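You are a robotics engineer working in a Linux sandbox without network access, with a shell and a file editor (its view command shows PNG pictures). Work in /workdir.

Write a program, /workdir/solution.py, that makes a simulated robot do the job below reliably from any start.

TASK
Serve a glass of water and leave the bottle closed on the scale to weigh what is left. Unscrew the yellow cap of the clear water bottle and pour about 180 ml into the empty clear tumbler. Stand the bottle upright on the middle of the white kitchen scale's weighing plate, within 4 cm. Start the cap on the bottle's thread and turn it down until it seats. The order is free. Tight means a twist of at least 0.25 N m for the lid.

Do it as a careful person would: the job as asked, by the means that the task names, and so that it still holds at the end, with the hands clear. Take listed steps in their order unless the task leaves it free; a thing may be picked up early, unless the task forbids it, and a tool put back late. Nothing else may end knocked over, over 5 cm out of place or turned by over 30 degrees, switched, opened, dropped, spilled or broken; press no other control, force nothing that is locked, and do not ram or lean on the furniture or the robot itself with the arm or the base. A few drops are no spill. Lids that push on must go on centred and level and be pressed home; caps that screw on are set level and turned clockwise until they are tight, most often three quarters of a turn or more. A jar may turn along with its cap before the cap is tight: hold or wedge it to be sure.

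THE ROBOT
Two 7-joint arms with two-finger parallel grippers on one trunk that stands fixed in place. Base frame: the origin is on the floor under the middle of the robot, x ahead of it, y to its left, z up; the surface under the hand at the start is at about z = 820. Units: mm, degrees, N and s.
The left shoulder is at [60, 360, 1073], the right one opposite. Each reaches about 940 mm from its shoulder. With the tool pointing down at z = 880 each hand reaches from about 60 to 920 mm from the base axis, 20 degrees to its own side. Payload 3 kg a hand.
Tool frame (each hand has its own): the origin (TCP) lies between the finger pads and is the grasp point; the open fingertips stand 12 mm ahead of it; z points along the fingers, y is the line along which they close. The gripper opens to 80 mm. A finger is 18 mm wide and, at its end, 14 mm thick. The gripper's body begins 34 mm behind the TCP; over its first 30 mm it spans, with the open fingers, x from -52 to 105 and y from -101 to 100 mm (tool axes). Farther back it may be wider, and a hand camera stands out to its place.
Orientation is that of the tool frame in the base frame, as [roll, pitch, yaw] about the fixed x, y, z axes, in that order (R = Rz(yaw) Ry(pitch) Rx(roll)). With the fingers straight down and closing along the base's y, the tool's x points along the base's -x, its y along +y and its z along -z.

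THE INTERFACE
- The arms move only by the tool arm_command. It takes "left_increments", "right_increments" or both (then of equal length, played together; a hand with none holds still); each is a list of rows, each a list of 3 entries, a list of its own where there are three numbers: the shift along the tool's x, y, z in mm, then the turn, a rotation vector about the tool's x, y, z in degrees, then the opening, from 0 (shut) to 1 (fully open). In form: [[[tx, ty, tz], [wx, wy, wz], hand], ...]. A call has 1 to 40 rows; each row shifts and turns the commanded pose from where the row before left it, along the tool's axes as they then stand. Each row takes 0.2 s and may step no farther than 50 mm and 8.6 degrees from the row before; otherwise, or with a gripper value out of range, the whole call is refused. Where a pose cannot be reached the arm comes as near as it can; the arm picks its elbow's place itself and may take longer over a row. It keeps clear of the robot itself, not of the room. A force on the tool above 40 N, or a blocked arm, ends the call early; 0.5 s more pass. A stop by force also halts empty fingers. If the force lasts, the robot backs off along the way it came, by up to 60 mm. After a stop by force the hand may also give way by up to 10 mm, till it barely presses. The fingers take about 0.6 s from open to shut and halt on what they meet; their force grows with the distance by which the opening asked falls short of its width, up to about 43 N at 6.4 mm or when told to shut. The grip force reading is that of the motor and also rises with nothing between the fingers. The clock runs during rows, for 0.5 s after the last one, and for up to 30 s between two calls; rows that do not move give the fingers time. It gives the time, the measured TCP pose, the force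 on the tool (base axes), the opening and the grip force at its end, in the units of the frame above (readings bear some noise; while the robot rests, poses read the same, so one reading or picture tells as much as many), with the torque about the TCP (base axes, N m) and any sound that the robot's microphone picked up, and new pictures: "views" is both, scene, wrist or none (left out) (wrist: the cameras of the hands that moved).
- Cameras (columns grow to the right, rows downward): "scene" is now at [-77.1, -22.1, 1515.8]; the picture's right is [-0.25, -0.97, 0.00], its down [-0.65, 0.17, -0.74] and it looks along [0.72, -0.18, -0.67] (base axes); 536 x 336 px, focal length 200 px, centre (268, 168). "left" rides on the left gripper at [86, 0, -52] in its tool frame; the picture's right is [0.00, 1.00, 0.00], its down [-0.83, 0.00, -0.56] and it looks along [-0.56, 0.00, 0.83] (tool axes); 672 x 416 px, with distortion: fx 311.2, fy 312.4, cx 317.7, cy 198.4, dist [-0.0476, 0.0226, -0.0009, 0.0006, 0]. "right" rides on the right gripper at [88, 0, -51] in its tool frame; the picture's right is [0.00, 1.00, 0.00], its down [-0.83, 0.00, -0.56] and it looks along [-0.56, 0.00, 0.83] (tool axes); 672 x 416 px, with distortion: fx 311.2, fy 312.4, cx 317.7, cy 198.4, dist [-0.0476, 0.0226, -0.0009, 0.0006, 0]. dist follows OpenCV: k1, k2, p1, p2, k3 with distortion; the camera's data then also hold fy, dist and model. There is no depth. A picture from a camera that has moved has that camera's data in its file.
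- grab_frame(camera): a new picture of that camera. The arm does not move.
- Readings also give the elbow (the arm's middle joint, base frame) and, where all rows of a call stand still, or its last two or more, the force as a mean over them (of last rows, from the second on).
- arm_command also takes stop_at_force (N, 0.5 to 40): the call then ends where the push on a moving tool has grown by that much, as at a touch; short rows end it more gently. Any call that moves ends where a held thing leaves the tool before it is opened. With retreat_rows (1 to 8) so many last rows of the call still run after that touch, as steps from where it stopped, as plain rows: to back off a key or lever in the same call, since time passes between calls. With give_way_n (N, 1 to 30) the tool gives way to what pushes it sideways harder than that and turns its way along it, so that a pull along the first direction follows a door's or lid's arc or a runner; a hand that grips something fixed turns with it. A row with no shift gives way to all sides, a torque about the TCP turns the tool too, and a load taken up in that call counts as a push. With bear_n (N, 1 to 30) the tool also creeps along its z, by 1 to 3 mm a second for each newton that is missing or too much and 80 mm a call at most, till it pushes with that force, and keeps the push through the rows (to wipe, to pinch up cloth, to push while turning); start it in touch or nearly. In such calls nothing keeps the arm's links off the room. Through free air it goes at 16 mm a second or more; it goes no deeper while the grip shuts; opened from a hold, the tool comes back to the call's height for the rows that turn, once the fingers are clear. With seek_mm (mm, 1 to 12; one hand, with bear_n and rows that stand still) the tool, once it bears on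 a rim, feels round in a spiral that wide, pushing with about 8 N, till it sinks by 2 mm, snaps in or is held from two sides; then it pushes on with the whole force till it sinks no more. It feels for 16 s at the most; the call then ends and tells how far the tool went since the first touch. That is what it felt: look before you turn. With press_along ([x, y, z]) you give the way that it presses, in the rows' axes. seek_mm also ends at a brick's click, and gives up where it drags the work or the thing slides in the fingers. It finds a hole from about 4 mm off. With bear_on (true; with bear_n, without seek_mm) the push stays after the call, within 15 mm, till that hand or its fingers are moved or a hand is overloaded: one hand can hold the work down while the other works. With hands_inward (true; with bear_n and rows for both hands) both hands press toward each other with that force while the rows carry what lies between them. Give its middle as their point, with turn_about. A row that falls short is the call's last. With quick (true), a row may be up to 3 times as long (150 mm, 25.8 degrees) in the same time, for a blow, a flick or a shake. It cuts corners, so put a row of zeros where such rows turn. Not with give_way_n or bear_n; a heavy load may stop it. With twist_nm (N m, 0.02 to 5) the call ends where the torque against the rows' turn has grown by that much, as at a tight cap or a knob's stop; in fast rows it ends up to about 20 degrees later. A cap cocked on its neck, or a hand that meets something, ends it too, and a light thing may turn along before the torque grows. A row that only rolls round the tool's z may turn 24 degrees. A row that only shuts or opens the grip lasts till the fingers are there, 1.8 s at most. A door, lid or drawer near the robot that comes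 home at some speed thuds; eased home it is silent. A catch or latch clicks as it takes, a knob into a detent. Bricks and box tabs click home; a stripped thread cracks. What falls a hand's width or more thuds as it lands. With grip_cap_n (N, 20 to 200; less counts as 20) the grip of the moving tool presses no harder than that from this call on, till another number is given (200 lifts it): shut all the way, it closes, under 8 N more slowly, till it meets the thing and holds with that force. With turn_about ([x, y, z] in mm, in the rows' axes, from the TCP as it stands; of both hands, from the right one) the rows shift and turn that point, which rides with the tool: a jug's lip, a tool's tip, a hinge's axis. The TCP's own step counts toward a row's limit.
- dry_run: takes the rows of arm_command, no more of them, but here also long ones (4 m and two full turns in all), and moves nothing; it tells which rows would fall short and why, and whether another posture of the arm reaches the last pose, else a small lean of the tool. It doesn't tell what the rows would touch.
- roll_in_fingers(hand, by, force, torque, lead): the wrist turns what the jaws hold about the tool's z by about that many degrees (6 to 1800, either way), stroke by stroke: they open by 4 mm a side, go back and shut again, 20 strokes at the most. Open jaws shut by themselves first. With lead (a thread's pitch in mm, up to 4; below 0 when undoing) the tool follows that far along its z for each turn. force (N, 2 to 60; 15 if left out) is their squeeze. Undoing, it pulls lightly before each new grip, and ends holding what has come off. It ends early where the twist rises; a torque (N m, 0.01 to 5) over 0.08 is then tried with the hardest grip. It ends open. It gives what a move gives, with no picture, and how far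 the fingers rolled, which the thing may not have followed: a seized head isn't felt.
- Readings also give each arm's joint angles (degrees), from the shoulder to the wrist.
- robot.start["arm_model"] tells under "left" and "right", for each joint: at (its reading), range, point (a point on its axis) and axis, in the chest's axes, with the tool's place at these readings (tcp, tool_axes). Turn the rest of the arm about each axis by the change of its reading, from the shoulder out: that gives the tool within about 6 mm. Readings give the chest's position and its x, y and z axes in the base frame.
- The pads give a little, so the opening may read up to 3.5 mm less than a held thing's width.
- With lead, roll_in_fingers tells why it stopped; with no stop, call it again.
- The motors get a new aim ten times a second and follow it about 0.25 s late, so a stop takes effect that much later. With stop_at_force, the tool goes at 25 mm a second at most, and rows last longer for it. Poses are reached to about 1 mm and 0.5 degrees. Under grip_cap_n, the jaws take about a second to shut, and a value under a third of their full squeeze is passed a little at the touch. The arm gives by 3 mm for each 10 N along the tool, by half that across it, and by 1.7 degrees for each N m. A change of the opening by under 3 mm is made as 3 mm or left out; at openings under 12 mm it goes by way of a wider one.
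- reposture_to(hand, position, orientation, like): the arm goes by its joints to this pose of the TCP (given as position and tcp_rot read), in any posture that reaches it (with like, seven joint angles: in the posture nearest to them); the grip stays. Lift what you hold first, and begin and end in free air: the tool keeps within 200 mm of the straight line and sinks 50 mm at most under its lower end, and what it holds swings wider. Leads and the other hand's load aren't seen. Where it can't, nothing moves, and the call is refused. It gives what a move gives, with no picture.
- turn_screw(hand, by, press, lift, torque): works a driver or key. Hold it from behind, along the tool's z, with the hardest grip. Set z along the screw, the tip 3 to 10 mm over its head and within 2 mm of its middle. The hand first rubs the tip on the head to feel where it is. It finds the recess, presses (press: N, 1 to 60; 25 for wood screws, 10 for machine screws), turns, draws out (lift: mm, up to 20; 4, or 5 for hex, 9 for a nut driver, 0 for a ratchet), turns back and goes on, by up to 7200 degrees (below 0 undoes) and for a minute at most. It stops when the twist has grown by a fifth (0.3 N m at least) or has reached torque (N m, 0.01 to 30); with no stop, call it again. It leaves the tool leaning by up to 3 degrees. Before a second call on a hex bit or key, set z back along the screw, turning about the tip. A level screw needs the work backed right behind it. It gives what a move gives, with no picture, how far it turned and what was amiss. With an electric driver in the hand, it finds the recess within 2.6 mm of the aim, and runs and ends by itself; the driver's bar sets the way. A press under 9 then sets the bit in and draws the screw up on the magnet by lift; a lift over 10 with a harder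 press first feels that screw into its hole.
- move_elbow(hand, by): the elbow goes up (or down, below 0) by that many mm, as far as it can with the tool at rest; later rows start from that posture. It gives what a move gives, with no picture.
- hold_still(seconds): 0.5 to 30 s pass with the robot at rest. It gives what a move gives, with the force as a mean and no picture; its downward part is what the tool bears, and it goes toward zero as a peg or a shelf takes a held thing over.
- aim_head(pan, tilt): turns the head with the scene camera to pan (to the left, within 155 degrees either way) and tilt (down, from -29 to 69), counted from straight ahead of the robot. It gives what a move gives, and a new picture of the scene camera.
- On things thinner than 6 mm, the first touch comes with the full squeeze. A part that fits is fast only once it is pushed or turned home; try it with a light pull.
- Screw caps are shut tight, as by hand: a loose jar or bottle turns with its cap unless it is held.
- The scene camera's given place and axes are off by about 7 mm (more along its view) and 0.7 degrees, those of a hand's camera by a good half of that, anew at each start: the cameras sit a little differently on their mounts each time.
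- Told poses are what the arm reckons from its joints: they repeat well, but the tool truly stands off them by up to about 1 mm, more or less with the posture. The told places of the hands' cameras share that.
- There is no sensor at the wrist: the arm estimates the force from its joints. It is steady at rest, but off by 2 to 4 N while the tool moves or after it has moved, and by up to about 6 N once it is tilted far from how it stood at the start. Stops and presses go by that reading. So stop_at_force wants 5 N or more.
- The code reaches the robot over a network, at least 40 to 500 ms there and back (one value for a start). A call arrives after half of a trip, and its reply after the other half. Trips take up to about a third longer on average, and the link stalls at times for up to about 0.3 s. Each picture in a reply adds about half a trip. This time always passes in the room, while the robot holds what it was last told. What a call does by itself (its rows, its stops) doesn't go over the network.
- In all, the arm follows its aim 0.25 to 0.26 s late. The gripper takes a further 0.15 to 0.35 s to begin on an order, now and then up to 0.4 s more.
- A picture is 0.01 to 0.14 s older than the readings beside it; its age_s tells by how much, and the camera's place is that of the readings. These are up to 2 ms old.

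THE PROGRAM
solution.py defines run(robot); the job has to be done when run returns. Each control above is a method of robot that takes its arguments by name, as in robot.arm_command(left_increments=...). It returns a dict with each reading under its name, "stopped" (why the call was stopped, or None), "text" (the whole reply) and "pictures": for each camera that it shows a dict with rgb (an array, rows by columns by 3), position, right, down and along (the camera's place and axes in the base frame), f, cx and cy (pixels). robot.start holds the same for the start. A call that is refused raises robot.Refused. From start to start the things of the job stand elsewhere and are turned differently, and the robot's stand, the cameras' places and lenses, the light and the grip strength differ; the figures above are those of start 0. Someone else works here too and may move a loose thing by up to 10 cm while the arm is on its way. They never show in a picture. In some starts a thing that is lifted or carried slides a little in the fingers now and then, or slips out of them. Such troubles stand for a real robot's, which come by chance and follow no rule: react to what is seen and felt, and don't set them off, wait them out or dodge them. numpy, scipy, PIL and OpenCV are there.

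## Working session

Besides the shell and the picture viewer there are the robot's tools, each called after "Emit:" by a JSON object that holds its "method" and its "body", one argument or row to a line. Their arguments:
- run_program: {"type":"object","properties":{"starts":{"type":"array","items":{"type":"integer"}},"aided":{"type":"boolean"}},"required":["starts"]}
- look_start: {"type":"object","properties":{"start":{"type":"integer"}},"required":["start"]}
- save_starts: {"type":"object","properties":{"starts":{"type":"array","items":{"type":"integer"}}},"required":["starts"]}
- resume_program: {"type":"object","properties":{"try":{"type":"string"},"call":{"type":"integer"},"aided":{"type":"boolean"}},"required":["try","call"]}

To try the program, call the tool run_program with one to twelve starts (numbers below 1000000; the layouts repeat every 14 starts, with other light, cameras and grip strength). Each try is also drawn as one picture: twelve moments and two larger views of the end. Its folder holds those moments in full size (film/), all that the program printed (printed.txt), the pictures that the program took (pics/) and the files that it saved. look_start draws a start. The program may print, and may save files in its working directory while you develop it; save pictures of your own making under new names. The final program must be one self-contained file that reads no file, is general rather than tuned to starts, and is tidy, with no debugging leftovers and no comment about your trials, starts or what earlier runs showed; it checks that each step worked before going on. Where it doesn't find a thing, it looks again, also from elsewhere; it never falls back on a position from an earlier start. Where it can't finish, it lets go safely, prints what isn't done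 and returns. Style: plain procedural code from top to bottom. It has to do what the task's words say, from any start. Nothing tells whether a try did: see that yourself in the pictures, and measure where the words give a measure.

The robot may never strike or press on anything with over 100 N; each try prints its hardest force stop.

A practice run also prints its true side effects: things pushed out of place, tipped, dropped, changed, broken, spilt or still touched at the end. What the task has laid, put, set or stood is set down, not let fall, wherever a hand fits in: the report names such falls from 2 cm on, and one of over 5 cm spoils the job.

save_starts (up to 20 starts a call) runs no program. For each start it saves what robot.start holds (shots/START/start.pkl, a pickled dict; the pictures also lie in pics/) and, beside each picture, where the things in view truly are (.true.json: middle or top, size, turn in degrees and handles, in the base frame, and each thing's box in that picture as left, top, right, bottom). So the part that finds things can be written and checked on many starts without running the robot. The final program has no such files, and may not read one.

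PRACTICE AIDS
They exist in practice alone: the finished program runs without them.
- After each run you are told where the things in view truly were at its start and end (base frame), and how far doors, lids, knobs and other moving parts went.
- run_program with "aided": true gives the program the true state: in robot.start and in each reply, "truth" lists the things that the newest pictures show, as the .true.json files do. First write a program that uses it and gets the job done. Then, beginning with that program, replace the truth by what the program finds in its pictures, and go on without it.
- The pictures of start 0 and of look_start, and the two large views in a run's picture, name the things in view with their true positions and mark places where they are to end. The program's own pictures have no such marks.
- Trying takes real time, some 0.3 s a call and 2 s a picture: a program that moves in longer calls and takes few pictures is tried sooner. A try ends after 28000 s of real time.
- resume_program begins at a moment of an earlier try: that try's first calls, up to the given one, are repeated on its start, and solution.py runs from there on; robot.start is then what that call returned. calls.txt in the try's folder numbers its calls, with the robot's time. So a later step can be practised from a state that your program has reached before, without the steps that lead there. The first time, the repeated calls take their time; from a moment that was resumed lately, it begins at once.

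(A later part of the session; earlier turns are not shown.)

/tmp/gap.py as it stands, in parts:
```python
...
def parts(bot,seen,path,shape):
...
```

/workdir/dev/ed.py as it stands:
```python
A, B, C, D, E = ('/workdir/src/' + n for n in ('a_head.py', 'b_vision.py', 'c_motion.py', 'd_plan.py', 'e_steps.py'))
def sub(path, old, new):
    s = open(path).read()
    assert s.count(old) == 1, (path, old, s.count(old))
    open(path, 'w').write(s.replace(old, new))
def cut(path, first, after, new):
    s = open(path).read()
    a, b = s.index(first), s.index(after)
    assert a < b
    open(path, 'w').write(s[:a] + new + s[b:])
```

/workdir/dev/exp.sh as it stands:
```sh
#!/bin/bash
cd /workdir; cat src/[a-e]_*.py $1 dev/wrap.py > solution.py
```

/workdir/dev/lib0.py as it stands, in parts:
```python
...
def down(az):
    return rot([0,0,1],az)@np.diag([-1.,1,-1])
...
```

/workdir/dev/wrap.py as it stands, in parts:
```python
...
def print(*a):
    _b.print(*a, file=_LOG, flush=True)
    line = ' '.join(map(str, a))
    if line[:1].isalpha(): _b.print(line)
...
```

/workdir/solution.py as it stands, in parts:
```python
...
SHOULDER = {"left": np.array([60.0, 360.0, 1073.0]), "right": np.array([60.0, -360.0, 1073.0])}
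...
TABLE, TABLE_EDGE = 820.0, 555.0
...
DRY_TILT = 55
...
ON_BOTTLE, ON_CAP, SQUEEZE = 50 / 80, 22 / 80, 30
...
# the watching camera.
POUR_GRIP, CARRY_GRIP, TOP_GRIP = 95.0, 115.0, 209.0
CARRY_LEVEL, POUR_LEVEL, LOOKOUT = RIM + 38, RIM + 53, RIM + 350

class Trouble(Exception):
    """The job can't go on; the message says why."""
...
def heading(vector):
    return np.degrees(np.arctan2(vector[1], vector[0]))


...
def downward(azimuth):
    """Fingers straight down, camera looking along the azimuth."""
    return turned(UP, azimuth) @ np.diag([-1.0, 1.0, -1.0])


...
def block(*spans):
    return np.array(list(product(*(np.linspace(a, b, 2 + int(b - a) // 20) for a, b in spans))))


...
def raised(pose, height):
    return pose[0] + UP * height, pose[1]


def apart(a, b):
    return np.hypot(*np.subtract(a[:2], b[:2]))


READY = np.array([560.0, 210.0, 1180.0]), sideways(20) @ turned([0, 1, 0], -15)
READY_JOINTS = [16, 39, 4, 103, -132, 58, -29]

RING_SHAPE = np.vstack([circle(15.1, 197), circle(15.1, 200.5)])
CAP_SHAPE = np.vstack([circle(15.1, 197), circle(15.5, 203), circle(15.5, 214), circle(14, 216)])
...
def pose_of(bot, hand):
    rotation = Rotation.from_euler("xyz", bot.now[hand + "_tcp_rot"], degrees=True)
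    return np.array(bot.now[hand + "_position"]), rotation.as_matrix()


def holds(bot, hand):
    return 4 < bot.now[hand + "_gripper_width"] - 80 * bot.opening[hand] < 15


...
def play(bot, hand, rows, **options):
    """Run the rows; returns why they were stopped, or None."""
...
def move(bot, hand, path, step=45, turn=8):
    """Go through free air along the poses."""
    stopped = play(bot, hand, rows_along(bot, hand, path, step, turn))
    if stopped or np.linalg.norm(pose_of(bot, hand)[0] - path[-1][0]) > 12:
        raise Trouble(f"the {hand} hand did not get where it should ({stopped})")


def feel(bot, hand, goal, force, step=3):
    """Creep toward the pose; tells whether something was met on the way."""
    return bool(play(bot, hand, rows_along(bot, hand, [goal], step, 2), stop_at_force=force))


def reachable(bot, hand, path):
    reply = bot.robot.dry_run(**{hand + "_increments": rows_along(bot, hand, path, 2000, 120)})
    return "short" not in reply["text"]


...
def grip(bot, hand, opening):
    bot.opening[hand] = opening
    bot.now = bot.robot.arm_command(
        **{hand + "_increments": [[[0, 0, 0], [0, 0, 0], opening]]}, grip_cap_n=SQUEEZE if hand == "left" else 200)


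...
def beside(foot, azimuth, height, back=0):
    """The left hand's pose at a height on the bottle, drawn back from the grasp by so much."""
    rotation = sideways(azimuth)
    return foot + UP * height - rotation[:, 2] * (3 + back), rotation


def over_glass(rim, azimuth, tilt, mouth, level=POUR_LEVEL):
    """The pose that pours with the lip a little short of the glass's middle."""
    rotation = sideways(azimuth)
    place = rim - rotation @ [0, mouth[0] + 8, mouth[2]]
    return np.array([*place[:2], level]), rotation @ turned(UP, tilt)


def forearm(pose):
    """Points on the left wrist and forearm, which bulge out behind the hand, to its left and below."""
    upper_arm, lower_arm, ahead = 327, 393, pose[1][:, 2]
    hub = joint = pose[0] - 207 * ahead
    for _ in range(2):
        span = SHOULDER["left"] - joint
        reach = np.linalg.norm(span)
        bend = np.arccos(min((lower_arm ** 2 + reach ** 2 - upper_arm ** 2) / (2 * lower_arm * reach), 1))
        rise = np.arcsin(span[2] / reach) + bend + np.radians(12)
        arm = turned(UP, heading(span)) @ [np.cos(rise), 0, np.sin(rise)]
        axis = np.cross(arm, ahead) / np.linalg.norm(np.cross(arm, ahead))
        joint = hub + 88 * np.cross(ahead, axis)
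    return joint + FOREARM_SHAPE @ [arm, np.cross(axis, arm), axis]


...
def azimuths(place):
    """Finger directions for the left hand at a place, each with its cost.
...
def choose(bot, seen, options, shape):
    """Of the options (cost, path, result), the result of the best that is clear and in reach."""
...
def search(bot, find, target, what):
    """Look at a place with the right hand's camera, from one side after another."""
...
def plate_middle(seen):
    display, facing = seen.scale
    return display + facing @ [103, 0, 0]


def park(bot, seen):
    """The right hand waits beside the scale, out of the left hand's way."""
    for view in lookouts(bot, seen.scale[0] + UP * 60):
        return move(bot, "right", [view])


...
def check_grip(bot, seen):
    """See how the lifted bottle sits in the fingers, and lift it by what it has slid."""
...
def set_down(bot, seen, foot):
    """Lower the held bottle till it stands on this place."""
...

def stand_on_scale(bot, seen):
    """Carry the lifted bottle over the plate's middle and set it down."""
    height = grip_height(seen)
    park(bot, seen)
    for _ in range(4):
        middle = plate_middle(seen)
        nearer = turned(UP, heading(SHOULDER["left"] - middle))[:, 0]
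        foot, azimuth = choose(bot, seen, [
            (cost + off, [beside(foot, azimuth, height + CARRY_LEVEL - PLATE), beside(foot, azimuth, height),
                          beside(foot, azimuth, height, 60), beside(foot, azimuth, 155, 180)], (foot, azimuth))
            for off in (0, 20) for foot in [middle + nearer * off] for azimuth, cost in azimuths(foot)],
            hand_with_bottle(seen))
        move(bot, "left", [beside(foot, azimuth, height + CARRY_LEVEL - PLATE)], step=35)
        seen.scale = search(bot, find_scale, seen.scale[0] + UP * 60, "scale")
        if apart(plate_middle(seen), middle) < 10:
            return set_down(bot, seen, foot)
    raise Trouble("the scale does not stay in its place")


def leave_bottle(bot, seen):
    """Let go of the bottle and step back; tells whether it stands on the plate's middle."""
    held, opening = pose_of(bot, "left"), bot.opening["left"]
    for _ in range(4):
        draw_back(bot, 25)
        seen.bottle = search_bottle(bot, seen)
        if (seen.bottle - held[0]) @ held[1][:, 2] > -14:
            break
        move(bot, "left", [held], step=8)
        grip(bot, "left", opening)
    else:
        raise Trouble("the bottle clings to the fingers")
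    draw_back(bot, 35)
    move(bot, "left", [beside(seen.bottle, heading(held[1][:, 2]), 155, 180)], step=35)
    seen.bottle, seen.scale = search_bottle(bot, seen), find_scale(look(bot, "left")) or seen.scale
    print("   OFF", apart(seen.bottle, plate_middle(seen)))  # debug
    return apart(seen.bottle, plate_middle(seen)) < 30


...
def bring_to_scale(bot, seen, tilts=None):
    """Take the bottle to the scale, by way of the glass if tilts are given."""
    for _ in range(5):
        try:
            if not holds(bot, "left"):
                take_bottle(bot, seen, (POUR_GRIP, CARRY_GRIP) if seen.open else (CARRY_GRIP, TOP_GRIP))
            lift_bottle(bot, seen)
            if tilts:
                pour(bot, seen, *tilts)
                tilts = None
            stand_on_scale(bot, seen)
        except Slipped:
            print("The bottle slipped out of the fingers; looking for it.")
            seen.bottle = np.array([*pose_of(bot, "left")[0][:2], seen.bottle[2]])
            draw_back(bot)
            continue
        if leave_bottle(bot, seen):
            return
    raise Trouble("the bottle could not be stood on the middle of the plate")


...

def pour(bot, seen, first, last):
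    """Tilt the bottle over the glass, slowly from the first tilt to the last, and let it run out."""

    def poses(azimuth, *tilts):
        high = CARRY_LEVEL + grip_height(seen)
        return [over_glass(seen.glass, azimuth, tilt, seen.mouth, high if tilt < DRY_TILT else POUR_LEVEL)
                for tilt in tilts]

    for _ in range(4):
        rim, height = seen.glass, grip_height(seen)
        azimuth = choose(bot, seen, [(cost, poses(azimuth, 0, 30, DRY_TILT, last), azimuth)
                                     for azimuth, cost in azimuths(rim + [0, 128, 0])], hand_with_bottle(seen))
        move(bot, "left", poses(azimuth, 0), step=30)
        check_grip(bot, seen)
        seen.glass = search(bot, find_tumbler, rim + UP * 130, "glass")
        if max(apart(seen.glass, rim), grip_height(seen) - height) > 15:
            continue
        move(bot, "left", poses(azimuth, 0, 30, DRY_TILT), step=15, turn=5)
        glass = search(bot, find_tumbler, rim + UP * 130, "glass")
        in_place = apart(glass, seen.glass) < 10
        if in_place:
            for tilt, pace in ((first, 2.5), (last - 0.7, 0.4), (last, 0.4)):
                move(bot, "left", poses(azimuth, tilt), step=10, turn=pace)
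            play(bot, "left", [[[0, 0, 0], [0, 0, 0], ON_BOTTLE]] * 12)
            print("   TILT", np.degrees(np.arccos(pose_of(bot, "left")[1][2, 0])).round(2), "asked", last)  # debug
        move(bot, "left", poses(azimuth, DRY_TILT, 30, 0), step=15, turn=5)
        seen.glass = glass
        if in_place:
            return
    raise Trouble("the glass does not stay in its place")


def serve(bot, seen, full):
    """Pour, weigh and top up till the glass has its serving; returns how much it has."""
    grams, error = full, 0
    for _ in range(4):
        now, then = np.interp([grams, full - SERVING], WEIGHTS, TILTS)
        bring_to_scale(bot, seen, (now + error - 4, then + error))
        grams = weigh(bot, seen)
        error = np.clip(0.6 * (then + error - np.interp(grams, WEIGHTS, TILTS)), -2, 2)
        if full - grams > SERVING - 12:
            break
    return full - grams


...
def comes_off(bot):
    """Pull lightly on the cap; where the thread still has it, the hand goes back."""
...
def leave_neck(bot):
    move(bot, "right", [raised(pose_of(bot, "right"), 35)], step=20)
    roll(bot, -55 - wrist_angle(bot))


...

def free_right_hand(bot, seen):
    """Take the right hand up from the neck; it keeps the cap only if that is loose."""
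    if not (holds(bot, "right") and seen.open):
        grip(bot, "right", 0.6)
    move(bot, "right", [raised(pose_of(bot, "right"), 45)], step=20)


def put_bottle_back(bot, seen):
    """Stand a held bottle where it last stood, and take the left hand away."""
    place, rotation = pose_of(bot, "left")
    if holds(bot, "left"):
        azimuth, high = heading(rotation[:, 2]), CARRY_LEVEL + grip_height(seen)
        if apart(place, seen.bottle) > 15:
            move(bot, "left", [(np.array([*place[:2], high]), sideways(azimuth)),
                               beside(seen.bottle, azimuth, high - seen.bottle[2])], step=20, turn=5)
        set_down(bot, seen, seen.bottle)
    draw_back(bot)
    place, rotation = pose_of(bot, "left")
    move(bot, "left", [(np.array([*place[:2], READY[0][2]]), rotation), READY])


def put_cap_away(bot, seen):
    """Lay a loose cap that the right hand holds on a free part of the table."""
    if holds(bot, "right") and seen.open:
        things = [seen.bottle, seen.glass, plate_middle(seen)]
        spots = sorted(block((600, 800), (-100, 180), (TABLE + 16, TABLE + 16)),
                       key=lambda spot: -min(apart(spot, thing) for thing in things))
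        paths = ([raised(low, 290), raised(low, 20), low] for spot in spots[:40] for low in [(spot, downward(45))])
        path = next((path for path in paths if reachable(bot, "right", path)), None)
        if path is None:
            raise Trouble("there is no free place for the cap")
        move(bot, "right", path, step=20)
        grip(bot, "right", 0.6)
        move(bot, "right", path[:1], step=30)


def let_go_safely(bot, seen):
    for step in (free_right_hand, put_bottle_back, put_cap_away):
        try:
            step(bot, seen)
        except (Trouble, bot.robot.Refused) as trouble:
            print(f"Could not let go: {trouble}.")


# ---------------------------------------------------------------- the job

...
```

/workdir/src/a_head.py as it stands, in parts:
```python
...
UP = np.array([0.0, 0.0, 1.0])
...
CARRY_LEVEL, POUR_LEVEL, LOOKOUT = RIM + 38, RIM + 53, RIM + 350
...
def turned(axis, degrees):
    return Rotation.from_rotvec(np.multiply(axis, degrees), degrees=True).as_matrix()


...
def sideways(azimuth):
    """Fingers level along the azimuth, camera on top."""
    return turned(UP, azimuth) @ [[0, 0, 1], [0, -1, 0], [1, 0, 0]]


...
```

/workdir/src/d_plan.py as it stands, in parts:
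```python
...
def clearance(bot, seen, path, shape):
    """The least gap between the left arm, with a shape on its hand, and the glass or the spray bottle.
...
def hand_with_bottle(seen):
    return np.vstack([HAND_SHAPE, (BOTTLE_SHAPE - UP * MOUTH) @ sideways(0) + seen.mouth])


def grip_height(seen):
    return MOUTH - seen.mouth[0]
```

```bash
cd /workdir && grep -h "SEEN bottle's neck" runs/02[234]*/log.txt | sed -E 's/.*\[ *([0-9.]+).*/\1/' | sort -n | awk '{printf "%s ", $1}' ; echo; for f in runs/02[234]*/log.txt; do echo "$f $(grep -E "SEEN bottle's neck|slipped" $f | sed -E 's/.*\[ *([0-9.]+).*/\1/; s/The bottle.*/SLIP/' | tr '\n' ' ')"; done
cat >> /tmp/gap.py <<'EOF'
print()
def og(rim, azimuth, tilt, mouth, level):
    rotation = sideways(azimuth)
    place = rim - rotation @ [0, mouth[0] + 9, mouth[2] + 6]
    return np.array([*place[:2], level]), rotation @ turned(UP, tilt)
for first in (62,73.5,83):
  for mx in (118,108,98,88,80):
    seen=SimpleNamespace(glass=np.array([646,-16,911.]),spray=np.array([842,442,1025.]),mouth=np.array([mx,0,1.]))
    az=15; high=CARRY_LEVEL+grip_height(seen)
    path=[og(seen.glass,az,t,seen.mouth,np.interp(t,[30,first],[high,POUR_LEVEL])) for t in (0,30,55,(55+first)/2,first,87.7)]
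    print(first,mx,round(clearance(bot,seen,path,hand_with_bottle(seen)),1),[p[1][1] for p in parts(bot,seen,path,hand_with_bottle(seen))])
EOF
python /tmp/gap.py | tail -15
```

```text
SEEN SEEN 84.2 93.9 95. 95.2 95.3 95.8 95.8 95.9 95.9 96. 96.1 96.3 96.4 96.5 96.5 96.8 97.1 97.2 97.5 97.7 97.8 97.9 98.1 98.1 98.3 98.7 99.6 100.1 110.2 110.7 110.8 112.9 113.2 113.3 113.6 113.6 113.7 113.8 113.8 113.9 114.1 114.2 114.4 114.4 114.4 114.5 114.7 114.9 114.9 114.9 115.1 115.2 115.3 115.3 115.3 115.4 115.5 115.5 115.5 115.5 115.6 115.6 115.8 115.8 115.9 115.9 115.9 116. 116. 116.1 116.1 116.1 116.2 116.2 116.2 116.4 116.4 116.5 116.5 116.5 116.6 116.6 116.6 116.9 116.9 117. 117.1 117.2 117.2 117.2 117.6 117.7 117.9 118.3 
runs/022_start113/log.txt 93.9 113.6 113.2 
runs/022_start114/log.txt 95.2 SLIP 112.9 110.8 
runs/022_start115/log.txt 96. 110.2 110.7 
runs/022_start116/log.txt 98.3 117.6 117.9 
runs/022_start117/log.txt 98.7 116.4 116.5    SEEN bottle's neck None 117.2 117.7 
runs/022_start118/log.txt 97.5 115.9 115.5    SEEN bottle's neck None 116.2 116.1 
runs/022_start119/log.txt 98.1 114.9 115.6 
runs/022_start120/log.txt 116.1 113.6 
runs/022_start121/log.txt 116.6 117. 
runs/022_start122/log.txt 96.8 115.4 115.3 
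runs/022_start123/log.txt 95.3 114.2 113.7 
runs/022_start124/log.txt 115.2 113.3 
runs/023_start125/log.txt 96.1 116. 115.5 
runs/023_start126/log.txt SLIP SLIP 96.5 114.4 114.9 
runs/023_start127/log.txt 95.9 114.4 114.7 
runs/023_start128/log.txt 97.2 115.8 116.4 
runs/023_start129/log.txt 95. 116.6 115.5 
runs/023_start130/log.txt 97.9 118.3 115.9 
runs/023_start131/log.txt 99.6 116.1 117.2 
runs/023_start132/log.txt 96.5 114.4 114.1 
runs/023_start133/log.txt 95.8 114.5 115.1 
runs/023_start134/log.txt 116.6 116.5 
runs/023_start135/log.txt 117.1 116. 
runs/023_start136/log.txt SLIP 84.2 116.2 116.9 
runs/024_start100/log.txt 95.8 115.5 115.3 
runs/024_start101/log.txt 95.9 115.6 116.2 
runs/024_start102/log.txt 96.4 
runs/024_start103/log.txt 96.3 114.9 113.8 
runs/024_start104/log.txt 97.1 SLIP 115.8 115.3 
runs/024_start105/log.txt 100.1 115.9 117.2 
runs/024_start106/log.txt 97.8 
runs/024_start107/log.txt 
runs/024_start108/log.txt 97.7 113.8 113.9 
runs/024_start109/log.txt 98.1 116.5 116.9 
62 118 19.4 [100, 60, 19, 20, 24, 39]
62 108 13.5 [106, 67, 14, 13, 16, 32]
62 98 7.7 [110, 75, 11, 8, 10, 24]
62 88 4.1 [114, 84, 8, 4, 5, 17]
62 80 1.9 [117, 91, 6, 2, 2, 12]
73.5 118 23.7 [100, 60, 28, 24, 33, 39]
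73.5 108 18.1 [106, 67, 26, 18, 25, 38]
73.5 98 13.2 [110, 75, 25, 13, 18, 32]
73.5 88 7.4 [114, 84, 22, 7, 11, 24]
73.5 80 4.0 [117, 91, 22, 4, 7, 18]
83 118 26.8 [100, 60, 35, 27, 42, 39]
83 108 21.9 [106, 67, 33, 22, 34, 38]
83 98 17.7 [110, 75, 32, 18, 26, 38]
83 88 11.1 [114, 84, 31, 11, 18, 30]
83 80 6.8 [117, 91, 29, 7, 13, 24]
```

```bash
cd /workdir/dev && cat > /tmp/e2.py <<'EOF'
from ed import *
sub(A, """POUR_GRIP, CARRY_GRIP, TOP_GRIP = 95.0, 115.0, 209.0
""", """POUR_GRIP, CARRY_GRIP, HIGHEST_POUR_GRIP, TOP_GRIP = 95.0, 115.0, 124.0, 209.0
""")
sub(A, """READY_JOINTS = [16, 39, 4, 103, -132, 58, -29]
""", """READY_JOINTS = [16, 39, 4, 103, -132, 58, -29]
ASIDE = np.array([560.0, 480.0, 1180.0]), turned(UP, 30) @ READY[1]
""")
cut(D, "def over_glass(", "def forearm(", '''def over_glass(seen, azimuth, first, *tilts):
    """The poses that pour with the lip a little short of the glass's middle.

    The hand stays high, clear of the glass, and comes down as it nears the first tilt.
    """
    rotation = sideways(azimuth)
    place = seen.glass - rotation @ (np.array([0, 9, 6]) + seen.mouth[[1, 0, 2]])
    levels = np.interp(tilts, [30, first], [CARRY_LEVEL + grip_height(seen), POUR_LEVEL])
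    return [(np.array([*place[:2], level]), rotation @ turned(UP, tilt)) for tilt, level in zip(tilts, levels)]


''')
cut(E, "def stand_on_scale(", "def leave_bottle(", '''def carry(bot, seen, target):
    """Carry the lifted bottle over a place, or a little short of it; returns the place under it."""
    height = grip_height(seen)
    high = height + CARRY_LEVEL - target[2]
    nearer = turned(UP, heading(SHOULDER["left"] - target))[:, 0]
    foot, azimuth = choose(bot, seen, [
        (cost + off, [beside(foot, azimuth, high), beside(foot, azimuth, height),
                      beside(foot, azimuth, height, 60), beside(foot, azimuth, 155, 180)], (foot, azimuth))
        for off in (0, 20) for foot in [target + nearer * off] for azimuth, cost in azimuths(foot)],
        hand_with_bottle(seen))
    move(bot, "left", [beside(foot, azimuth, high)], step=35)
    return foot


def stand_on_scale(bot, seen):
    """Carry the lifted bottle over the plate's middle and set it down."""
    park(bot, seen)
    for _ in range(4):
        middle = plate_middle(seen)
        foot = carry(bot, seen, middle)
        seen.scale = search(bot, find_scale, seen.scale[0] + UP * 60, "scale")
        if apart(plate_middle(seen), middle) < 10:
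            return set_down(bot, seen, foot)
    raise Trouble("the scale does not stay in its place")


''')
sub(E, """    for _ in range(5):
        try:
            if not holds""", """    for _ in range(8):
        try:
            if not holds""")
sub(E, """            if tilts:
                pour(bot, seen, *tilts)
                tilts = None
""", """            if tilts and pour(bot, seen, *tilts):
                tilts = None
""")
sub(E, """        if leave_bottle(bot, seen):
            return
    raise Trouble("the bottle could not be stood on the middle of the plate")
""", """        if leave_bottle(bot, seen) and not tilts:
            return
    raise Trouble("the bottle does not stay where it is held or put")
""")
cut(E, "def pour(", "def serve(", '''def pour(bot, seen, first, last):
    """Tilt the bottle over the glass, slowly from the first tilt to the last, and let it run out.

    Tells whether it poured; it doesn't once the bottle has slid too far down in the fingers.
    """
    for _ in range(5):
        rim, height = seen.glass, grip_height(seen)
        if height > HIGHEST_POUR_GRIP:
            return False
        azimuth = choose(bot, seen, [
            (cost, over_glass(seen, azimuth, first, 0, 30, DRY_TILT, first, last), azimuth)
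            for azimuth, cost in azimuths(rim + [0, 128, 0])], hand_with_bottle(seen))
        move(bot, "left", over_glass(seen, azimuth, first, 0), step=30)
        check_grip(bot, seen)
        seen.glass = search(bot, find_tumbler, rim + UP * 130, "glass")
        if apart(seen.glass, rim) > 15 or grip_height(seen) > height + 6:
            continue
        move(bot, "left", over_glass(seen, azimuth, first, 0, 30, DRY_TILT), step=15, turn=5)
        glass = search(bot, find_tumbler, rim + UP * 130, "glass")
        in_place = apart(glass, seen.glass) < 10
        if in_place:
            for tilt, pace in ((first, 2.5), (last - 0.7, 0.4), (last, 0.4)):
                move(bot, "left", over_glass(seen, azimuth, first, tilt), step=10, turn=pace)
            play(bot, "left", [[[0, 0, 0], [0, 0, 0], ON_BOTTLE]] * 12)
            print("   TILT", np.degrees(np.arccos(pose_of(bot, "left")[1][2, 0])).round(2), "asked", last)  # debug
            move(bot, "left", over_glass(seen, azimuth, first, first), step=15, turn=5)
        move(bot, "left", over_glass(seen, azimuth, first, 30, 0), step=15, turn=5)
        seen.glass = glass
        if in_place:
            return True
    raise Trouble("the glass does not stay in its place")


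''')
cut(E, "def free_right_hand(", "# ---------------------------------------------------------------- the job", '''def free_right_hand(bot, seen):
    """Take the right hand away from the neck; it keeps the cap only if that is loose."""
    if apart(pose_of(bot, "right")[0], seen.bottle) < 40:
        if not (holds(bot, "right") and comes_off(bot)):
            grip(bot, "right", 0.6)
        leave_neck(bot)
    park(bot, seen)


def put_bottle_back(bot, seen):
    """Stand a held bottle upright where it last stood."""
    if not holds(bot, "left"):
        return
    place, rotation = pose_of(bot, "left")
    if apart(place, seen.bottle) > 15:
        upright = np.array([*place[:2], CARRY_LEVEL + grip_height(seen)]), sideways(heading(rotation[:, 2]))
        move(bot, "left", [upright], step=15, turn=5)
        seen.bottle = carry(bot, seen, seen.bottle)
    set_down(bot, seen, seen.bottle)
    leave_bottle(bot, seen)


def put_cap_away(bot, seen):
    """Lay a loose cap that the right hand holds on a free part of the table."""
    if holds(bot, "left") or not holds(bot, "right"):
        return
    move(bot, "left", [beside(seen.bottle, heading(pose_of(bot, "left")[1][:, 2]), 200, 180), READY, ASIDE])
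    move(bot, "right", [(np.array([520.0, -50.0, 1130.0]), downward(45))])
    for spot in block((600, 820), (-120, 200), (TABLE + 17, TABLE + 17)):
        low = spot, downward(45)
        if (min(apart(spot, thing) for thing in (seen.bottle, seen.glass, plate_middle(seen))) > 160
                and reachable(bot, "right", [raised(low, 120), low])):
            move(bot, "right", [raised(low, 120), raised(low, 20)], step=25)
            feel(bot, "right", raised(low, -8), 5)
            grip(bot, "right", 0.6)
            return move(bot, "right", [raised(low, 120)], step=25)
    raise Trouble("there is no free place for the cap")


def let_go_safely(bot, seen):
    for step in (free_right_hand, put_bottle_back, put_cap_away):
        try:
            step(bot, seen)
        except (Trouble, bot.robot.Refused) as trouble:
            print(f"While letting go: {trouble}.")


''')
sub(E, """        let_go_safely(bot, seen)
    print""", """        if seen.mouth is not None:
            let_go_safely(bot, seen)
    print""")
EOF
PYTHONPATH=. python /tmp/e2.py; cd ..; cat > dev/x_giveup.py <<'EOF'


_orig_run = run
def run(robot):
    g = globals()
    import os
    try: n = int(os.getcwd().split('start')[-1])
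    except Exception: n = None
    _modes = ['air', 'thread', 'neck', 'tilt', 'closedair', 'tight', 'slid']
    key = [round(v) for v in robot.start['right_position']]
    rng = np.random.default_rng(int(robot.start['pictures']['scene']['rgb'].astype(int).sum()))
    mode = _modes[rng.integers(len(_modes))] if n is None else _modes[n % len(_modes)]
    print('MODE', mode, n, os.getcwd())
    def fail(*a, **k): raise Trouble('test')
    def once(name, cond, after=False):
        old = g[name]
        def f(*a, **k):
            if cond(*a, **k):
                g[name] = old
                if after: old(*a, **k)
                fail()
            return old(*a, **k)
        g[name] = f
    if mode == 'air': once('stand_on_scale', lambda bot, seen: seen.open)
    if mode == 'closedair': once('set_down', lambda *a: True)
    if mode == 'thread': once('comes_off', lambda *a: True)
    if mode == 'neck': once('feel', lambda bot, hand, goal, force, step=3: step == 2, True)
    if mode == 'tilt': once('search', lambda bot, find, target, what: what == 'glass' and pose_of(bot, 'left')[1][2, 0] < 0.8)
    if mode == 'tight': once('start_cap', lambda *a: True, True)
    if mode == 'slid':
        old = g['take_bottle']; todo = [121.0, 130.0]
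        def t(bot, seen, grips):
            if grips[0] == POUR_GRIP and todo: grips = (todo.pop(),)
            return old(bot, seen, grips)
        g['take_bottle'] = t
    _orig_run(robot)
EOF
dev/exp.sh dev/x_giveup.py; python -c "import ast;ast.parse(open('solution.py').read())"; python -m pyflakes solution.py 2>/dev/null | head
```

```text
(no output)
```

Emit:
{"method": "run_program", "body": {
  "starts": [100,101,102,103,104,105,106,107,108,109,110,111],
  "aided": true
}}

```text
start 100: the program ran to its end; ended at 179 s after 158 calls; force stops 0; side effects: none; picture: runs/025_start100/film.png
truly, at the start (base frame, mm): water bottle middle [756.0, 176.0, 926.0], turned 115.0 degrees; tumbler middle [798.0, 52.0, 866.0], turned 144.0 degrees; kitchen scale pan top [747.0, -180.0, 838.0], turned -90.0 degrees; lid middle [756.0, 176.0, 1030.0], turned 115.0 degrees; kitchen scale tare button middle [643.0, -235.0, 839.0], slid to -0.0 (shut 0.0, open 2.0); sponge middle [679.0, 320.0, 836.0]; kitchen scale middle [729.0, -180.0, 829.0], turned -90.0 degrees
truly, at the end (base frame, mm): water bottle middle [748.0, -187.0, 944.0], turned 95.0 degrees; tumbler middle [798.0, 52.0, 866.0], turned 144.0 degrees; kitchen scale pan top [748.0, -181.0, 838.0], turned -90.0 degrees; lid middle [594.0, -100.0, 826.0], turned -134.0 degrees; kitchen scale tare button middle [644.0, -236.0, 839.0], slid to -0.0 (shut 0.0, open 2.0); kitchen scale middle [730.0, -181.0, 829.0], turned -90.0 degrees; top chest drawer middle [718.0, 100.0, 696.0], slid to 0.0 (shut 0.0, open 343.0); spray bottle middle [849.0, 440.0, 955.0], turned -120.0 degrees; sponge middle [679.0, 320.0, 836.0]
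truly, parts that move: kitchen scale tare button slides from 0 (shut) to 2 (open) mm: -0 at the start, -0 to -0 on the way, -0 at the end; spray bottle trigger turns from 0 (shut) to 20 (open) degrees: -0 at the start, -0 to -0 on the way, -0 at the end; top chest drawer slides from 0 (shut) to 343 (open) mm: 0 at the start, 0 to 0 on the way, 0 at the end; second chest drawer slides from 0 (shut) to 343 (open) mm: 0 at the start, 0 to 0 on the way, 0 at the end
MODE neck 100 /workdir/runs/025_start100
The bottle slipped out of the fingers; looking for it.
The glass holds 178 ml.
Stopped: test.
Not done: closing the bottle; leaving it on the middle of the scale.

start 101: the program ran to its end; ended at 127 s after 103 calls; force stops 0; side effects: none; picture: runs/025_start101/film.png
truly, at the start (base frame, mm): water bottle middle [749.0, 194.0, 926.0], turned 120.0 degrees; tumbler middle [804.0, -12.0, 866.0], turned -111.0 degrees; kitchen scale pan top [747.0, -180.0, 838.0], turned -90.0 degrees; lid middle [749.0, 194.0, 1030.0], turned 120.0 degrees; spray bottle trigger middle [868.0, 471.0, 1045.0], turned to -0.0 degrees (shut 0.0, open 20.0); sponge middle [679.0, 320.0, 836.0]; kitchen scale tare button middle [643.0, -235.0, 839.0], slid to -0.0 (shut 0.0, open 2.0); kitchen scale middle [729.0, -180.0, 829.0], turned -90.0 degrees; spray bottle middle [849.0, 440.0, 955.0], turned -120.0 degrees
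truly, at the end (base frame, mm): water bottle middle [757.0, -188.0, 944.0], turned 94.0 degrees; tumbler middle [804.0, -12.0, 866.0], turned -111.0 degrees; kitchen scale pan top [747.0, -180.0, 838.0], turned -90.0 degrees; lid middle [601.0, -103.0, 826.0], turned -124.0 degrees; kitchen scale tare button middle [643.0, -235.0, 839.0], slid to -0.0 (shut 0.0, open 2.0); kitchen scale middle [729.0, -180.0, 829.0], turned -90.0 degrees; top chest drawer middle [718.0, 100.0, 696.0], slid to 0.0 (shut 0.0, open 343.0); spray bottle middle [849.0, 440.0, 955.0], turned -120.0 degrees; sponge middle [679.0, 320.0, 836.0]
truly, parts that move: spray bottle trigger turns from 0 (shut) to 20 (open) degrees: -0 at the start, -0 to -0 on the way, -0 at the end; kitchen scale tare button slides from 0 (shut) to 2 (open) mm: -0 at the start, -0 to -0 on the way, -0 at the end; top chest drawer slides from 0 (shut) to 343 (open) mm: 0 at the start, 0 to 0 on the way, 0 at the end; second chest drawer slides from 0 (shut) to 343 (open) mm: 0 at the start, 0 to 0 on the way, 0 at the end
MODE tilt 101 /workdir/runs/025_start101
Stopped: test.
While letting go: the right hand did not get where it should (None).
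Not done: pouring the water; closing the bottle; leaving it on the middle of the scale.

start 102: the program ran to its end; ended at 49 s after 42 calls; force stops 0; side effects: none; picture: runs/025_start102/film.png
truly, at the start (base frame, mm): water bottle middle [716.0, 173.0, 926.0], turned -29.0 degrees; tumbler middle [735.0, 40.0, 866.0], turned -167.0 degrees; kitchen scale pan top [747.0, -180.0, 838.0], turned -90.0 degrees; lid middle [716.0, 173.0, 1030.0], turned -29.0 degrees; kitchen scale tare button middle [643.0, -235.0, 839.0], slid to -0.0 (shut 0.0, open 2.0); kitchen scale middle [729.0, -180.0, 829.0], turned -90.0 degrees; sponge middle [679.0, 320.0, 836.0]; spray bottle trigger middle [868.0, 471.0, 1045.0], turned to -0.0 degrees (shut 0.0, open 20.0)
truly, at the end (base frame, mm): water bottle middle [716.0, 173.0, 926.0], turned -29.0 degrees; tumbler middle [735.0, 40.0, 866.0], turned -167.0 degrees; kitchen scale pan top [747.0, -180.0, 838.0], turned -90.0 degrees; lid middle [716.0, 173.0, 1030.0], turned -29.0 degrees; sponge middle [679.0, 320.0, 836.0]; top chest drawer middle [718.0, 100.0, 696.0], slid to 0.0 (shut 0.0, open 343.0); spray bottle middle [849.0, 440.0, 955.0], turned -120.0 degrees; kitchen scale middle [729.0, -180.0, 829.0], turned -90.0 degrees
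truly, parts that move: kitchen scale tare button slides from 0 (shut) to 2 (open) mm: -0 at the start, -0 to -0 on the way, -0 at the end; spray bottle trigger turns from 0 (shut) to 20 (open) degrees: -0 at the start, -0 to -0 on the way, -0 at the end; top chest drawer slides from 0 (shut) to 343 (open) mm: 0 at the start, 0 to 0 on the way, 0 at the end; second chest drawer slides from 0 (shut) to 343 (open) mm: 0 at the start, 0 to 0 on the way, 0 at the end
MODE closedair 102 /workdir/runs/025_start102
Stopped: test.
Not done: pouring the water; closing the bottle; leaving it on the middle of the scale.

start 103: the program ran to its end; ended at 183 s after 145 calls; force stops 0; side effects: none; picture: runs/025_start103/film.png
truly, at the start (base frame, mm): water bottle middle [706.0, 152.0, 926.0], turned 69.0 degrees; tumbler middle [837.0, 129.0, 866.0], turned -110.0 degrees; kitchen scale pan top [747.0, -130.0, 838.0], turned -90.0 degrees; lid middle [706.0, 152.0, 1030.0], turned 69.0 degrees; kitchen scale tare button middle [643.0, -185.0, 839.0], slid to -0.0 (shut 0.0, open 2.0); kitchen scale middle [729.0, -130.0, 829.0], turned -90.0 degrees
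truly, at the end (base frame, mm): water bottle middle [752.0, -127.0, 944.0], turned 39.0 degrees; tumbler middle [837.0, 129.0, 866.0], turned -110.0 degrees; kitchen scale pan top [747.0, -130.0, 838.0], turned -90.0 degrees; kitchen scale tare button middle [643.0, -185.0, 839.0], slid to -0.0 (shut 0.0, open 2.0); lid middle [752.0, -127.0, 1049.0], turned 170.0 degrees; kitchen scale middle [729.0, -130.0, 829.0], turned -90.0 degrees; top chest drawer middle [718.0, 150.0, 696.0], slid to 0.0 (shut 0.0, open 343.0)
truly, parts that move: kitchen scale tare button slides from 0 (shut) to 2 (open) mm: -0 at the start, -0 to -0 on the way, -0 at the end; top chest drawer slides from 0 (shut) to 343 (open) mm: 0 at the start, 0 to 0 on the way, 0 at the end; spray bottle trigger turns from 0 (shut) to 20 (open) degrees: -0 at the start, -0 to -0 on the way, -0 at the end; second chest drawer slides from 0 (shut) to 343 (open) mm: 0 at the start, 0 to 0 on the way, 0 at the end
MODE tight 103 /workdir/runs/025_start103
The glass holds 178 ml.
Stopped: test.
Not done: closing the bottle; leaving it on the middle of the scale.

start 104: the program ran to its end; ended at 285 s after 183 calls; force stops 0; side effects: none; picture: runs/025_start104/film.png
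truly, at the start (base frame, mm): water bottle middle [654.0, 185.0, 926.0], turned -79.0 degrees; tumbler middle [786.0, 119.0, 866.0], turned 108.0 degrees; kitchen scale pan top [747.0, -180.0, 838.0], turned -90.0 degrees; lid middle [654.0, 185.0, 1030.0], turned -79.0 degrees; spray bottle trigger middle [868.0, 471.0, 1045.0], turned to -0.0 degrees (shut 0.0, open 20.0); kitchen scale tare button middle [643.0, -235.0, 839.0], slid to -0.0 (shut 0.0, open 2.0); sponge middle [679.0, 320.0, 836.0]; kitchen scale middle [729.0, -180.0, 829.0], turned -90.0 degrees; spray bottle middle [849.0, 440.0, 955.0], turned -120.0 degrees
truly, at the end (base frame, mm): water bottle middle [751.0, -174.0, 944.0], turned -117.0 degrees; tumbler middle [786.0, 119.0, 866.0], turned 108.0 degrees; kitchen scale pan top [747.0, -180.0, 838.0], turned -90.0 degrees; lid middle [751.0, -174.0, 1048.0], turned -78.0 degrees; kitchen scale tare button middle [643.0, -235.0, 839.0], slid to -0.0 (shut 0.0, open 2.0); kitchen scale middle [729.0, -180.0, 829.0], turned -90.0 degrees; top chest drawer middle [718.0, 100.0, 696.0], slid to 0.0 (shut 0.0, open 343.0)
truly, parts that move: spray bottle trigger turns from 0 (shut) to 20 (open) degrees: -0 at the start, -0 to -0 on the way, -0 at the end; kitchen scale tare button slides from 0 (shut) to 2 (open) mm: -0 at the start, -0 to -0 on the way, -0 at the end; top chest drawer slides from 0 (shut) to 343 (open) mm: 0 at the start, 0 to 0 on the way, 0 at the end; second chest drawer slides from 0 (shut) to 343 (open) mm: 0 at the start, 0 to 0 on the way, 0 at the end
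MODE slid 104 /workdir/runs/025_start104
The glass holds 184 ml.
The closed bottle weighs 243 g.
Done.

start 105: the program ran to its end; ended at 148 s after 119 calls; force stops 0; side effects: none; picture: runs/025_start105/film.png
truly, at the start (base frame, mm): water bottle middle [808.0, 229.0, 926.0], turned -37.0 degrees; tumbler middle [942.0, 31.0, 866.0], turned -143.0 degrees; kitchen scale pan top [747.0, -180.0, 838.0], turned -90.0 degrees; lid middle [808.0, 229.0, 1030.0], turned -37.0 degrees; sponge middle [679.0, 320.0, 836.0]; spray bottle middle [849.0, 440.0, 955.0], turned -120.0 degrees; kitchen scale tare button middle [643.0, -235.0, 839.0], slid to -0.0 (shut 0.0, open 2.0); kitchen scale middle [729.0, -180.0, 829.0], turned -90.0 degrees
truly, at the end (base frame, mm): water bottle middle [751.0, -178.0, 944.0], turned -62.0 degrees; tumbler middle [942.0, 31.0, 866.0], turned -143.0 degrees; kitchen scale pan top [747.0, -180.0, 838.0], turned -90.0 degrees; lid middle [601.0, -99.0, 826.0], turned 71.0 degrees; kitchen scale tare button middle [643.0, -235.0, 839.0], slid to -0.0 (shut 0.0, open 2.0); kitchen scale middle [729.0, -180.0, 829.0], turned -90.0 degrees; top chest drawer middle [718.0, 100.0, 696.0], slid to 0.0 (shut 0.0, open 343.0); spray bottle middle [849.0, 440.0, 955.0], turned -120.0 degrees; sponge middle [679.0, 320.0, 836.0]
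truly, parts that move: kitchen scale tare button slides from 0 (shut) to 2 (open) mm: -0 at the start, -0 to -0 on the way, -0 at the end; spray bottle trigger turns from 0 (shut) to 20 (open) degrees: -0 at the start, -0 to -0 on the way, -0 at the end; top chest drawer slides from 0 (shut) to 343 (open) mm: 0 at the start, 0 to 0 on the way, 0 at the end; second chest drawer slides from 0 (shut) to 343 (open) mm: 0 at the start, 0 to 0 on the way, 0 at the end
MODE air 105 /workdir/runs/025_start105
Stopped: test.
Not done: pouring the water; closing the bottle; leaving it on the middle of the scale.

start 106: the program ran to its end; ended at 96 s after 82 calls; force stops 0; side effects: none; picture: runs/025_start106/film.png
truly, at the start (base frame, mm): water bottle middle [789.0, 122.0, 926.0], turned 20.0 degrees; tumbler middle [648.0, -13.0, 866.0], turned -97.0 degrees; kitchen scale pan top [747.0, -180.0, 838.0], turned -90.0 degrees; lid middle [789.0, 122.0, 1030.0], turned 20.0 degrees; kitchen scale tare button middle [643.0, -235.0, 839.0], slid to -0.0 (shut 0.0, open 2.0); kitchen scale middle [729.0, -180.0, 829.0], turned -90.0 degrees; sponge middle [679.0, 320.0, 836.0]; spray bottle trigger middle [868.0, 471.0, 1045.0], turned to -0.0 degrees (shut 0.0, open 20.0)
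truly, at the end (base frame, mm): water bottle middle [742.0, -180.0, 944.0], turned -2.0 degrees; tumbler middle [648.0, -13.0, 866.0], turned -97.0 degrees; kitchen scale pan top [747.0, -180.0, 838.0], turned -90.0 degrees; lid middle [602.0, 143.0, 826.0], turned 146.0 degrees; sponge middle [679.0, 320.0, 836.0]; top chest drawer middle [718.0, 100.0, 696.0], slid to 0.0 (shut 0.0, open 343.0); spray bottle trigger middle [868.0, 471.0, 1045.0], turned to -0.0 degrees (shut 0.0, open 20.0); kitchen scale middle [729.0, -180.0, 829.0], turned -90.0 degrees; spray bottle middle [849.0, 440.0, 955.0], turned -120.0 degrees; second chest drawer middle [717.0, 100.0, 527.0], slid to 0.0 (shut 0.0, open 343.0)
truly, parts that move: kitchen scale tare button slides from 0 (shut) to 2 (open) mm: -0 at the start, -0 to -0 on the way, -0 at the end; spray bottle trigger turns from 0 (shut) to 20 (open) degrees: -0 at the start, -0 to -0 on the way, -0 at the end; top chest drawer slides from 0 (shut) to 343 (open) mm: 0 at the start, 0 to 0 on the way, 0 at the end; second chest drawer slides from 0 (shut) to 343 (open) mm: 0 at the start, 0 to 0 on the way, 0 at the end
MODE thread 106 /workdir/runs/025_start106
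Stopped: test.
While letting go: the bottle is not to be seen.
Not done: pouring the water; closing the bottle; leaving it on the middle of the scale.

start 107: the program ran to its end; ended at 170 s after 141 calls; force stops 0; side effects: none; picture: runs/025_start107/film.png
truly, at the start (base frame, mm): water bottle middle [826.0, 205.0, 926.0], turned -38.0 degrees; tumbler middle [781.0, 84.0, 866.0], turned 174.0 degrees; kitchen scale pan top [747.0, -180.0, 838.0], turned -90.0 degrees; lid middle [826.0, 205.0, 1030.0], turned -38.0 degrees; spray bottle trigger middle [868.0, 471.0, 1045.0], turned to -0.0 degrees (shut 0.0, open 20.0); sponge middle [679.0, 320.0, 836.0]; spray bottle middle [849.0, 440.0, 955.0], turned -120.0 degrees; kitchen scale tare button middle [643.0, -235.0, 839.0], slid to -0.0 (shut 0.0, open 2.0); kitchen scale middle [729.0, -180.0, 829.0], turned -90.0 degrees
truly, at the end (base frame, mm): water bottle middle [747.0, -181.0, 944.0], turned -62.0 degrees; tumbler middle [781.0, 84.0, 866.0], turned 174.0 degrees; kitchen scale pan top [747.0, -180.0, 838.0], turned -90.0 degrees; lid middle [594.0, -98.0, 826.0], turned 82.0 degrees; kitchen scale tare button middle [643.0, -235.0, 839.0], slid to -0.0 (shut 0.0, open 2.0); kitchen scale middle [729.0, -180.0, 829.0], turned -90.0 degrees; top chest drawer middle [718.0, 100.0, 696.0], slid to 0.0 (shut 0.0, open 343.0); spray bottle middle [849.0, 440.0, 955.0], turned -120.0 degrees; sponge middle [679.0, 320.0, 836.0]
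truly, parts that move: spray bottle trigger turns from 0 (shut) to 20 (open) degrees: -0 at the start, -0 to -0 on the way, -0 at the end; kitchen scale tare button slides from 0 (shut) to 2 (open) mm: -0 at the start, -0 to -0 on the way, -0 at the end; top chest drawer slides from 0 (shut) to 343 (open) mm: 0 at the start, 0 to 0 on the way, 0 at the end; second chest drawer slides from 0 (shut) to 343 (open) mm: 0 at the start, 0 to 0 on the way, 0 at the end
MODE neck 107 /workdir/runs/025_start107
The glass holds 180 ml.
Stopped: test.
Not done: closing the bottle; leaving it on the middle of the scale.

start 108: the program ran to its end; ended at 117 s after 105 calls; force stops 0; side effects: none; picture: runs/025_start108/film.png
truly, at the start (base frame, mm): water bottle middle [761.0, 98.0, 926.0], turned -132.0 degrees; tumbler middle [826.0, -34.0, 866.0], turned -178.0 degrees; kitchen scale pan top [747.0, -180.0, 838.0], turned -90.0 degrees; lid middle [761.0, 98.0, 1030.0], turned -132.0 degrees; kitchen scale tare button middle [643.0, -235.0, 839.0], slid to -0.0 (shut 0.0, open 2.0); sponge middle [679.0, 320.0, 836.0]; kitchen scale middle [729.0, -180.0, 829.0], turned -90.0 degrees
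truly, at the end (base frame, mm): water bottle middle [744.0, -181.0, 944.0], turned -145.0 degrees; tumbler middle [826.0, -34.0, 866.0], turned -178.0 degrees; kitchen scale pan top [747.0, -180.0, 838.0], turned -90.0 degrees; lid middle [594.0, -93.0, 826.0], turned -5.0 degrees; kitchen scale tare button middle [643.0, -235.0, 839.0], slid to -0.0 (shut 0.0, open 2.0); kitchen scale middle [729.0, -180.0, 829.0], turned -90.0 degrees; top chest drawer middle [718.0, 100.0, 696.0], slid to 0.0 (shut 0.0, open 343.0); spray bottle middle [849.0, 440.0, 955.0], turned -120.0 degrees; sponge middle [679.0, 320.0, 836.0]
truly, parts that move: kitchen scale tare button slides from 0 (shut) to 2 (open) mm: -0 at the start, -0 to -0 on the way, -0 at the end; spray bottle trigger turns from 0 (shut) to 20 (open) degrees: -0 at the start, -0 to -0 on the way, -0 at the end; top chest drawer slides from 0 (shut) to 343 (open) mm: 0 at the start, 0 to 0 on the way, 0 at the end; second chest drawer slides from 0 (shut) to 343 (open) mm: 0 at the start, 0 to 0 on the way, 0 at the end
MODE tilt 108 /workdir/runs/025_start108
Stopped: test.
Not done: pouring the water; closing the bottle; leaving it on the middle of the scale.

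start 109: the program ran to its end; ended at 48 s after 40 calls; force stops 0; side effects: none; picture: runs/025_start109/film.png
truly, at the start (base frame, mm): water bottle middle [678.0, 178.0, 926.0], turned 90.0 degrees; tumbler middle [865.0, 21.0, 866.0], turned -113.0 degrees; kitchen scale pan top [747.0, -130.0, 838.0], turned -90.0 degrees; lid middle [678.0, 178.0, 1030.0], turned 90.0 degrees; sponge middle [679.0, 370.0, 836.0]; spray bottle trigger middle [868.0, 521.0, 1045.0], turned to -0.0 degrees (shut 0.0, open 20.0); kitchen scale tare button middle [643.0, -185.0, 839.0], slid to -0.0 (shut 0.0, open 2.0)
truly, at the end (base frame, mm): water bottle middle [678.0, 180.0, 926.0], turned 88.0 degrees; tumbler middle [865.0, 21.0, 866.0], turned -113.0 degrees; kitchen scale pan top [747.0, -130.0, 838.0], turned -90.0 degrees; lid middle [678.0, 180.0, 1030.0], turned 88.0 degrees; sponge middle [679.0, 370.0, 836.0]; top chest drawer middle [718.0, 150.0, 696.0], slid to 0.0 (shut 0.0, open 343.0); kitchen scale middle [729.0, -130.0, 829.0], turned -90.0 degrees
truly, parts that move: spray bottle trigger turns from 0 (shut) to 20 (open) degrees: -0 at the start, -0 to -0 on the way, -0 at the end; kitchen scale tare button slides from 0 (shut) to 2 (open) mm: -0 at the start, -0 to -0 on the way, -0 at the end; top chest drawer slides from 0 (shut) to 343 (open) mm: 0 at the start, 0 to 0 on the way, 0 at the end; second chest drawer slides from 0 (shut) to 343 (open) mm: 0 at the start, 0 to 0 on the way, 0 at the end
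MODE closedair 109 /workdir/runs/025_start109
Stopped: test.
Not done: pouring the water; closing the bottle; leaving it on the middle of the scale.

start 110: the program ran to its end; ended at 188 s after 137 calls; force stops 0; side effects: none; picture: runs/025_start110/film.png
truly, at the start (base frame, mm): water bottle middle [767.0, 211.0, 926.0], turned 175.0 degrees; tumbler middle [607.0, 199.0, 866.0], turned 29.0 degrees; kitchen scale pan top [747.0, -180.0, 838.0], turned -90.0 degrees; lid middle [767.0, 211.0, 1030.0], turned 175.0 degrees; spray bottle trigger middle [868.0, 471.0, 1045.0], turned to -0.0 degrees (shut 0.0, open 20.0); sponge middle [679.0, 320.0, 836.0]; kitchen scale tare button middle [643.0, -235.0, 839.0], slid to -0.0 (shut 0.0, open 2.0); spray bottle middle [849.0, 440.0, 955.0], turned -120.0 degrees; kitchen scale middle [729.0, -180.0, 829.0], turned -90.0 degrees
truly, at the end (base frame, mm): water bottle middle [750.0, -176.0, 944.0], turned 147.0 degrees; tumbler middle [607.0, 199.0, 866.0], turned 29.0 degrees; kitchen scale pan top [747.0, -180.0, 838.0], turned -90.0 degrees; lid middle [750.0, -176.0, 1049.0], turned -78.0 degrees; kitchen scale tare button middle [643.0, -235.0, 839.0], slid to -0.0 (shut 0.0, open 2.0); kitchen scale middle [729.0, -180.0, 829.0], turned -90.0 degrees; top chest drawer middle [718.0, 100.0, 696.0], slid to 0.0 (shut 0.0, open 343.0)
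truly, parts that move: spray bottle trigger turns from 0 (shut) to 20 (open) degrees: -0 at the start, -0 to -0 on the way, -0 at the end; kitchen scale tare button slides from 0 (shut) to 2 (open) mm: -0 at the start, -0 to -0 on the way, -0 at the end; top chest drawer slides from 0 (shut) to 343 (open) mm: 0 at the start, 0 to 0 on the way, 0 at the end
MODE tight 110 /workdir/runs/025_start110
The glass holds 177 ml.
Stopped: test.
Not done: closing the bottle; leaving it on the middle of the scale.

start 111: the program ran to its end; ended at 217 s after 179 calls; force stops 0; side effects: none; picture: runs/025_start111/film.png
truly, at the start (base frame, mm): water bottle middle [770.0, 82.0, 926.0], turned -169.0 degrees; tumbler middle [823.0, 190.0, 866.0], turned 113.0 degrees; kitchen scale pan top [747.0, -230.0, 838.0], turned -90.0 degrees; kitchen scale tare button middle [643.0, -285.0, 839.0], slid to -0.0 (shut 0.0, open 2.0); kitchen scale middle [729.0, -230.0, 829.0], turned -90.0 degrees; lid middle [770.0, 82.0, 1030.0], turned -169.0 degrees
truly, at the end (base frame, mm): water bottle middle [748.0, -235.0, 944.0], turned 180.0 degrees; tumbler middle [823.0, 190.0, 866.0], turned 113.0 degrees; kitchen scale pan top [747.0, -230.0, 838.0], turned -90.0 degrees; lid middle [748.0, -235.0, 1048.0], turned -143.0 degrees; kitchen scale tare button middle [643.0, -285.0, 839.0], slid to -0.0 (shut 0.0, open 2.0); kitchen scale middle [729.0, -230.0, 829.0], turned -90.0 degrees; top chest drawer middle [718.0, 50.0, 696.0], slid to 0.0 (shut 0.0, open 343.0)
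truly, parts that move: kitchen scale tare button slides from 0 (shut) to 2 (open) mm: -0 at the start, -0 to -0 on the way, -0 at the end; spray bottle trigger turns from 0 (shut) to 20 (open) degrees: -0 at the start, -0 to -0 on the way, -0 at the end; top chest drawer slides from 0 (shut) to 343 (open) mm: 0 at the start, 0 to 0 on the way, 0 at the end; second chest drawer slides from 0 (shut) to 343 (open) mm: 0 at the start, 0 to 0 on the way, 0 at the end
MODE slid 111 /workdir/runs/025_start111
The glass holds 179 ml.
The closed bottle weighs 248 g.
Done.
```

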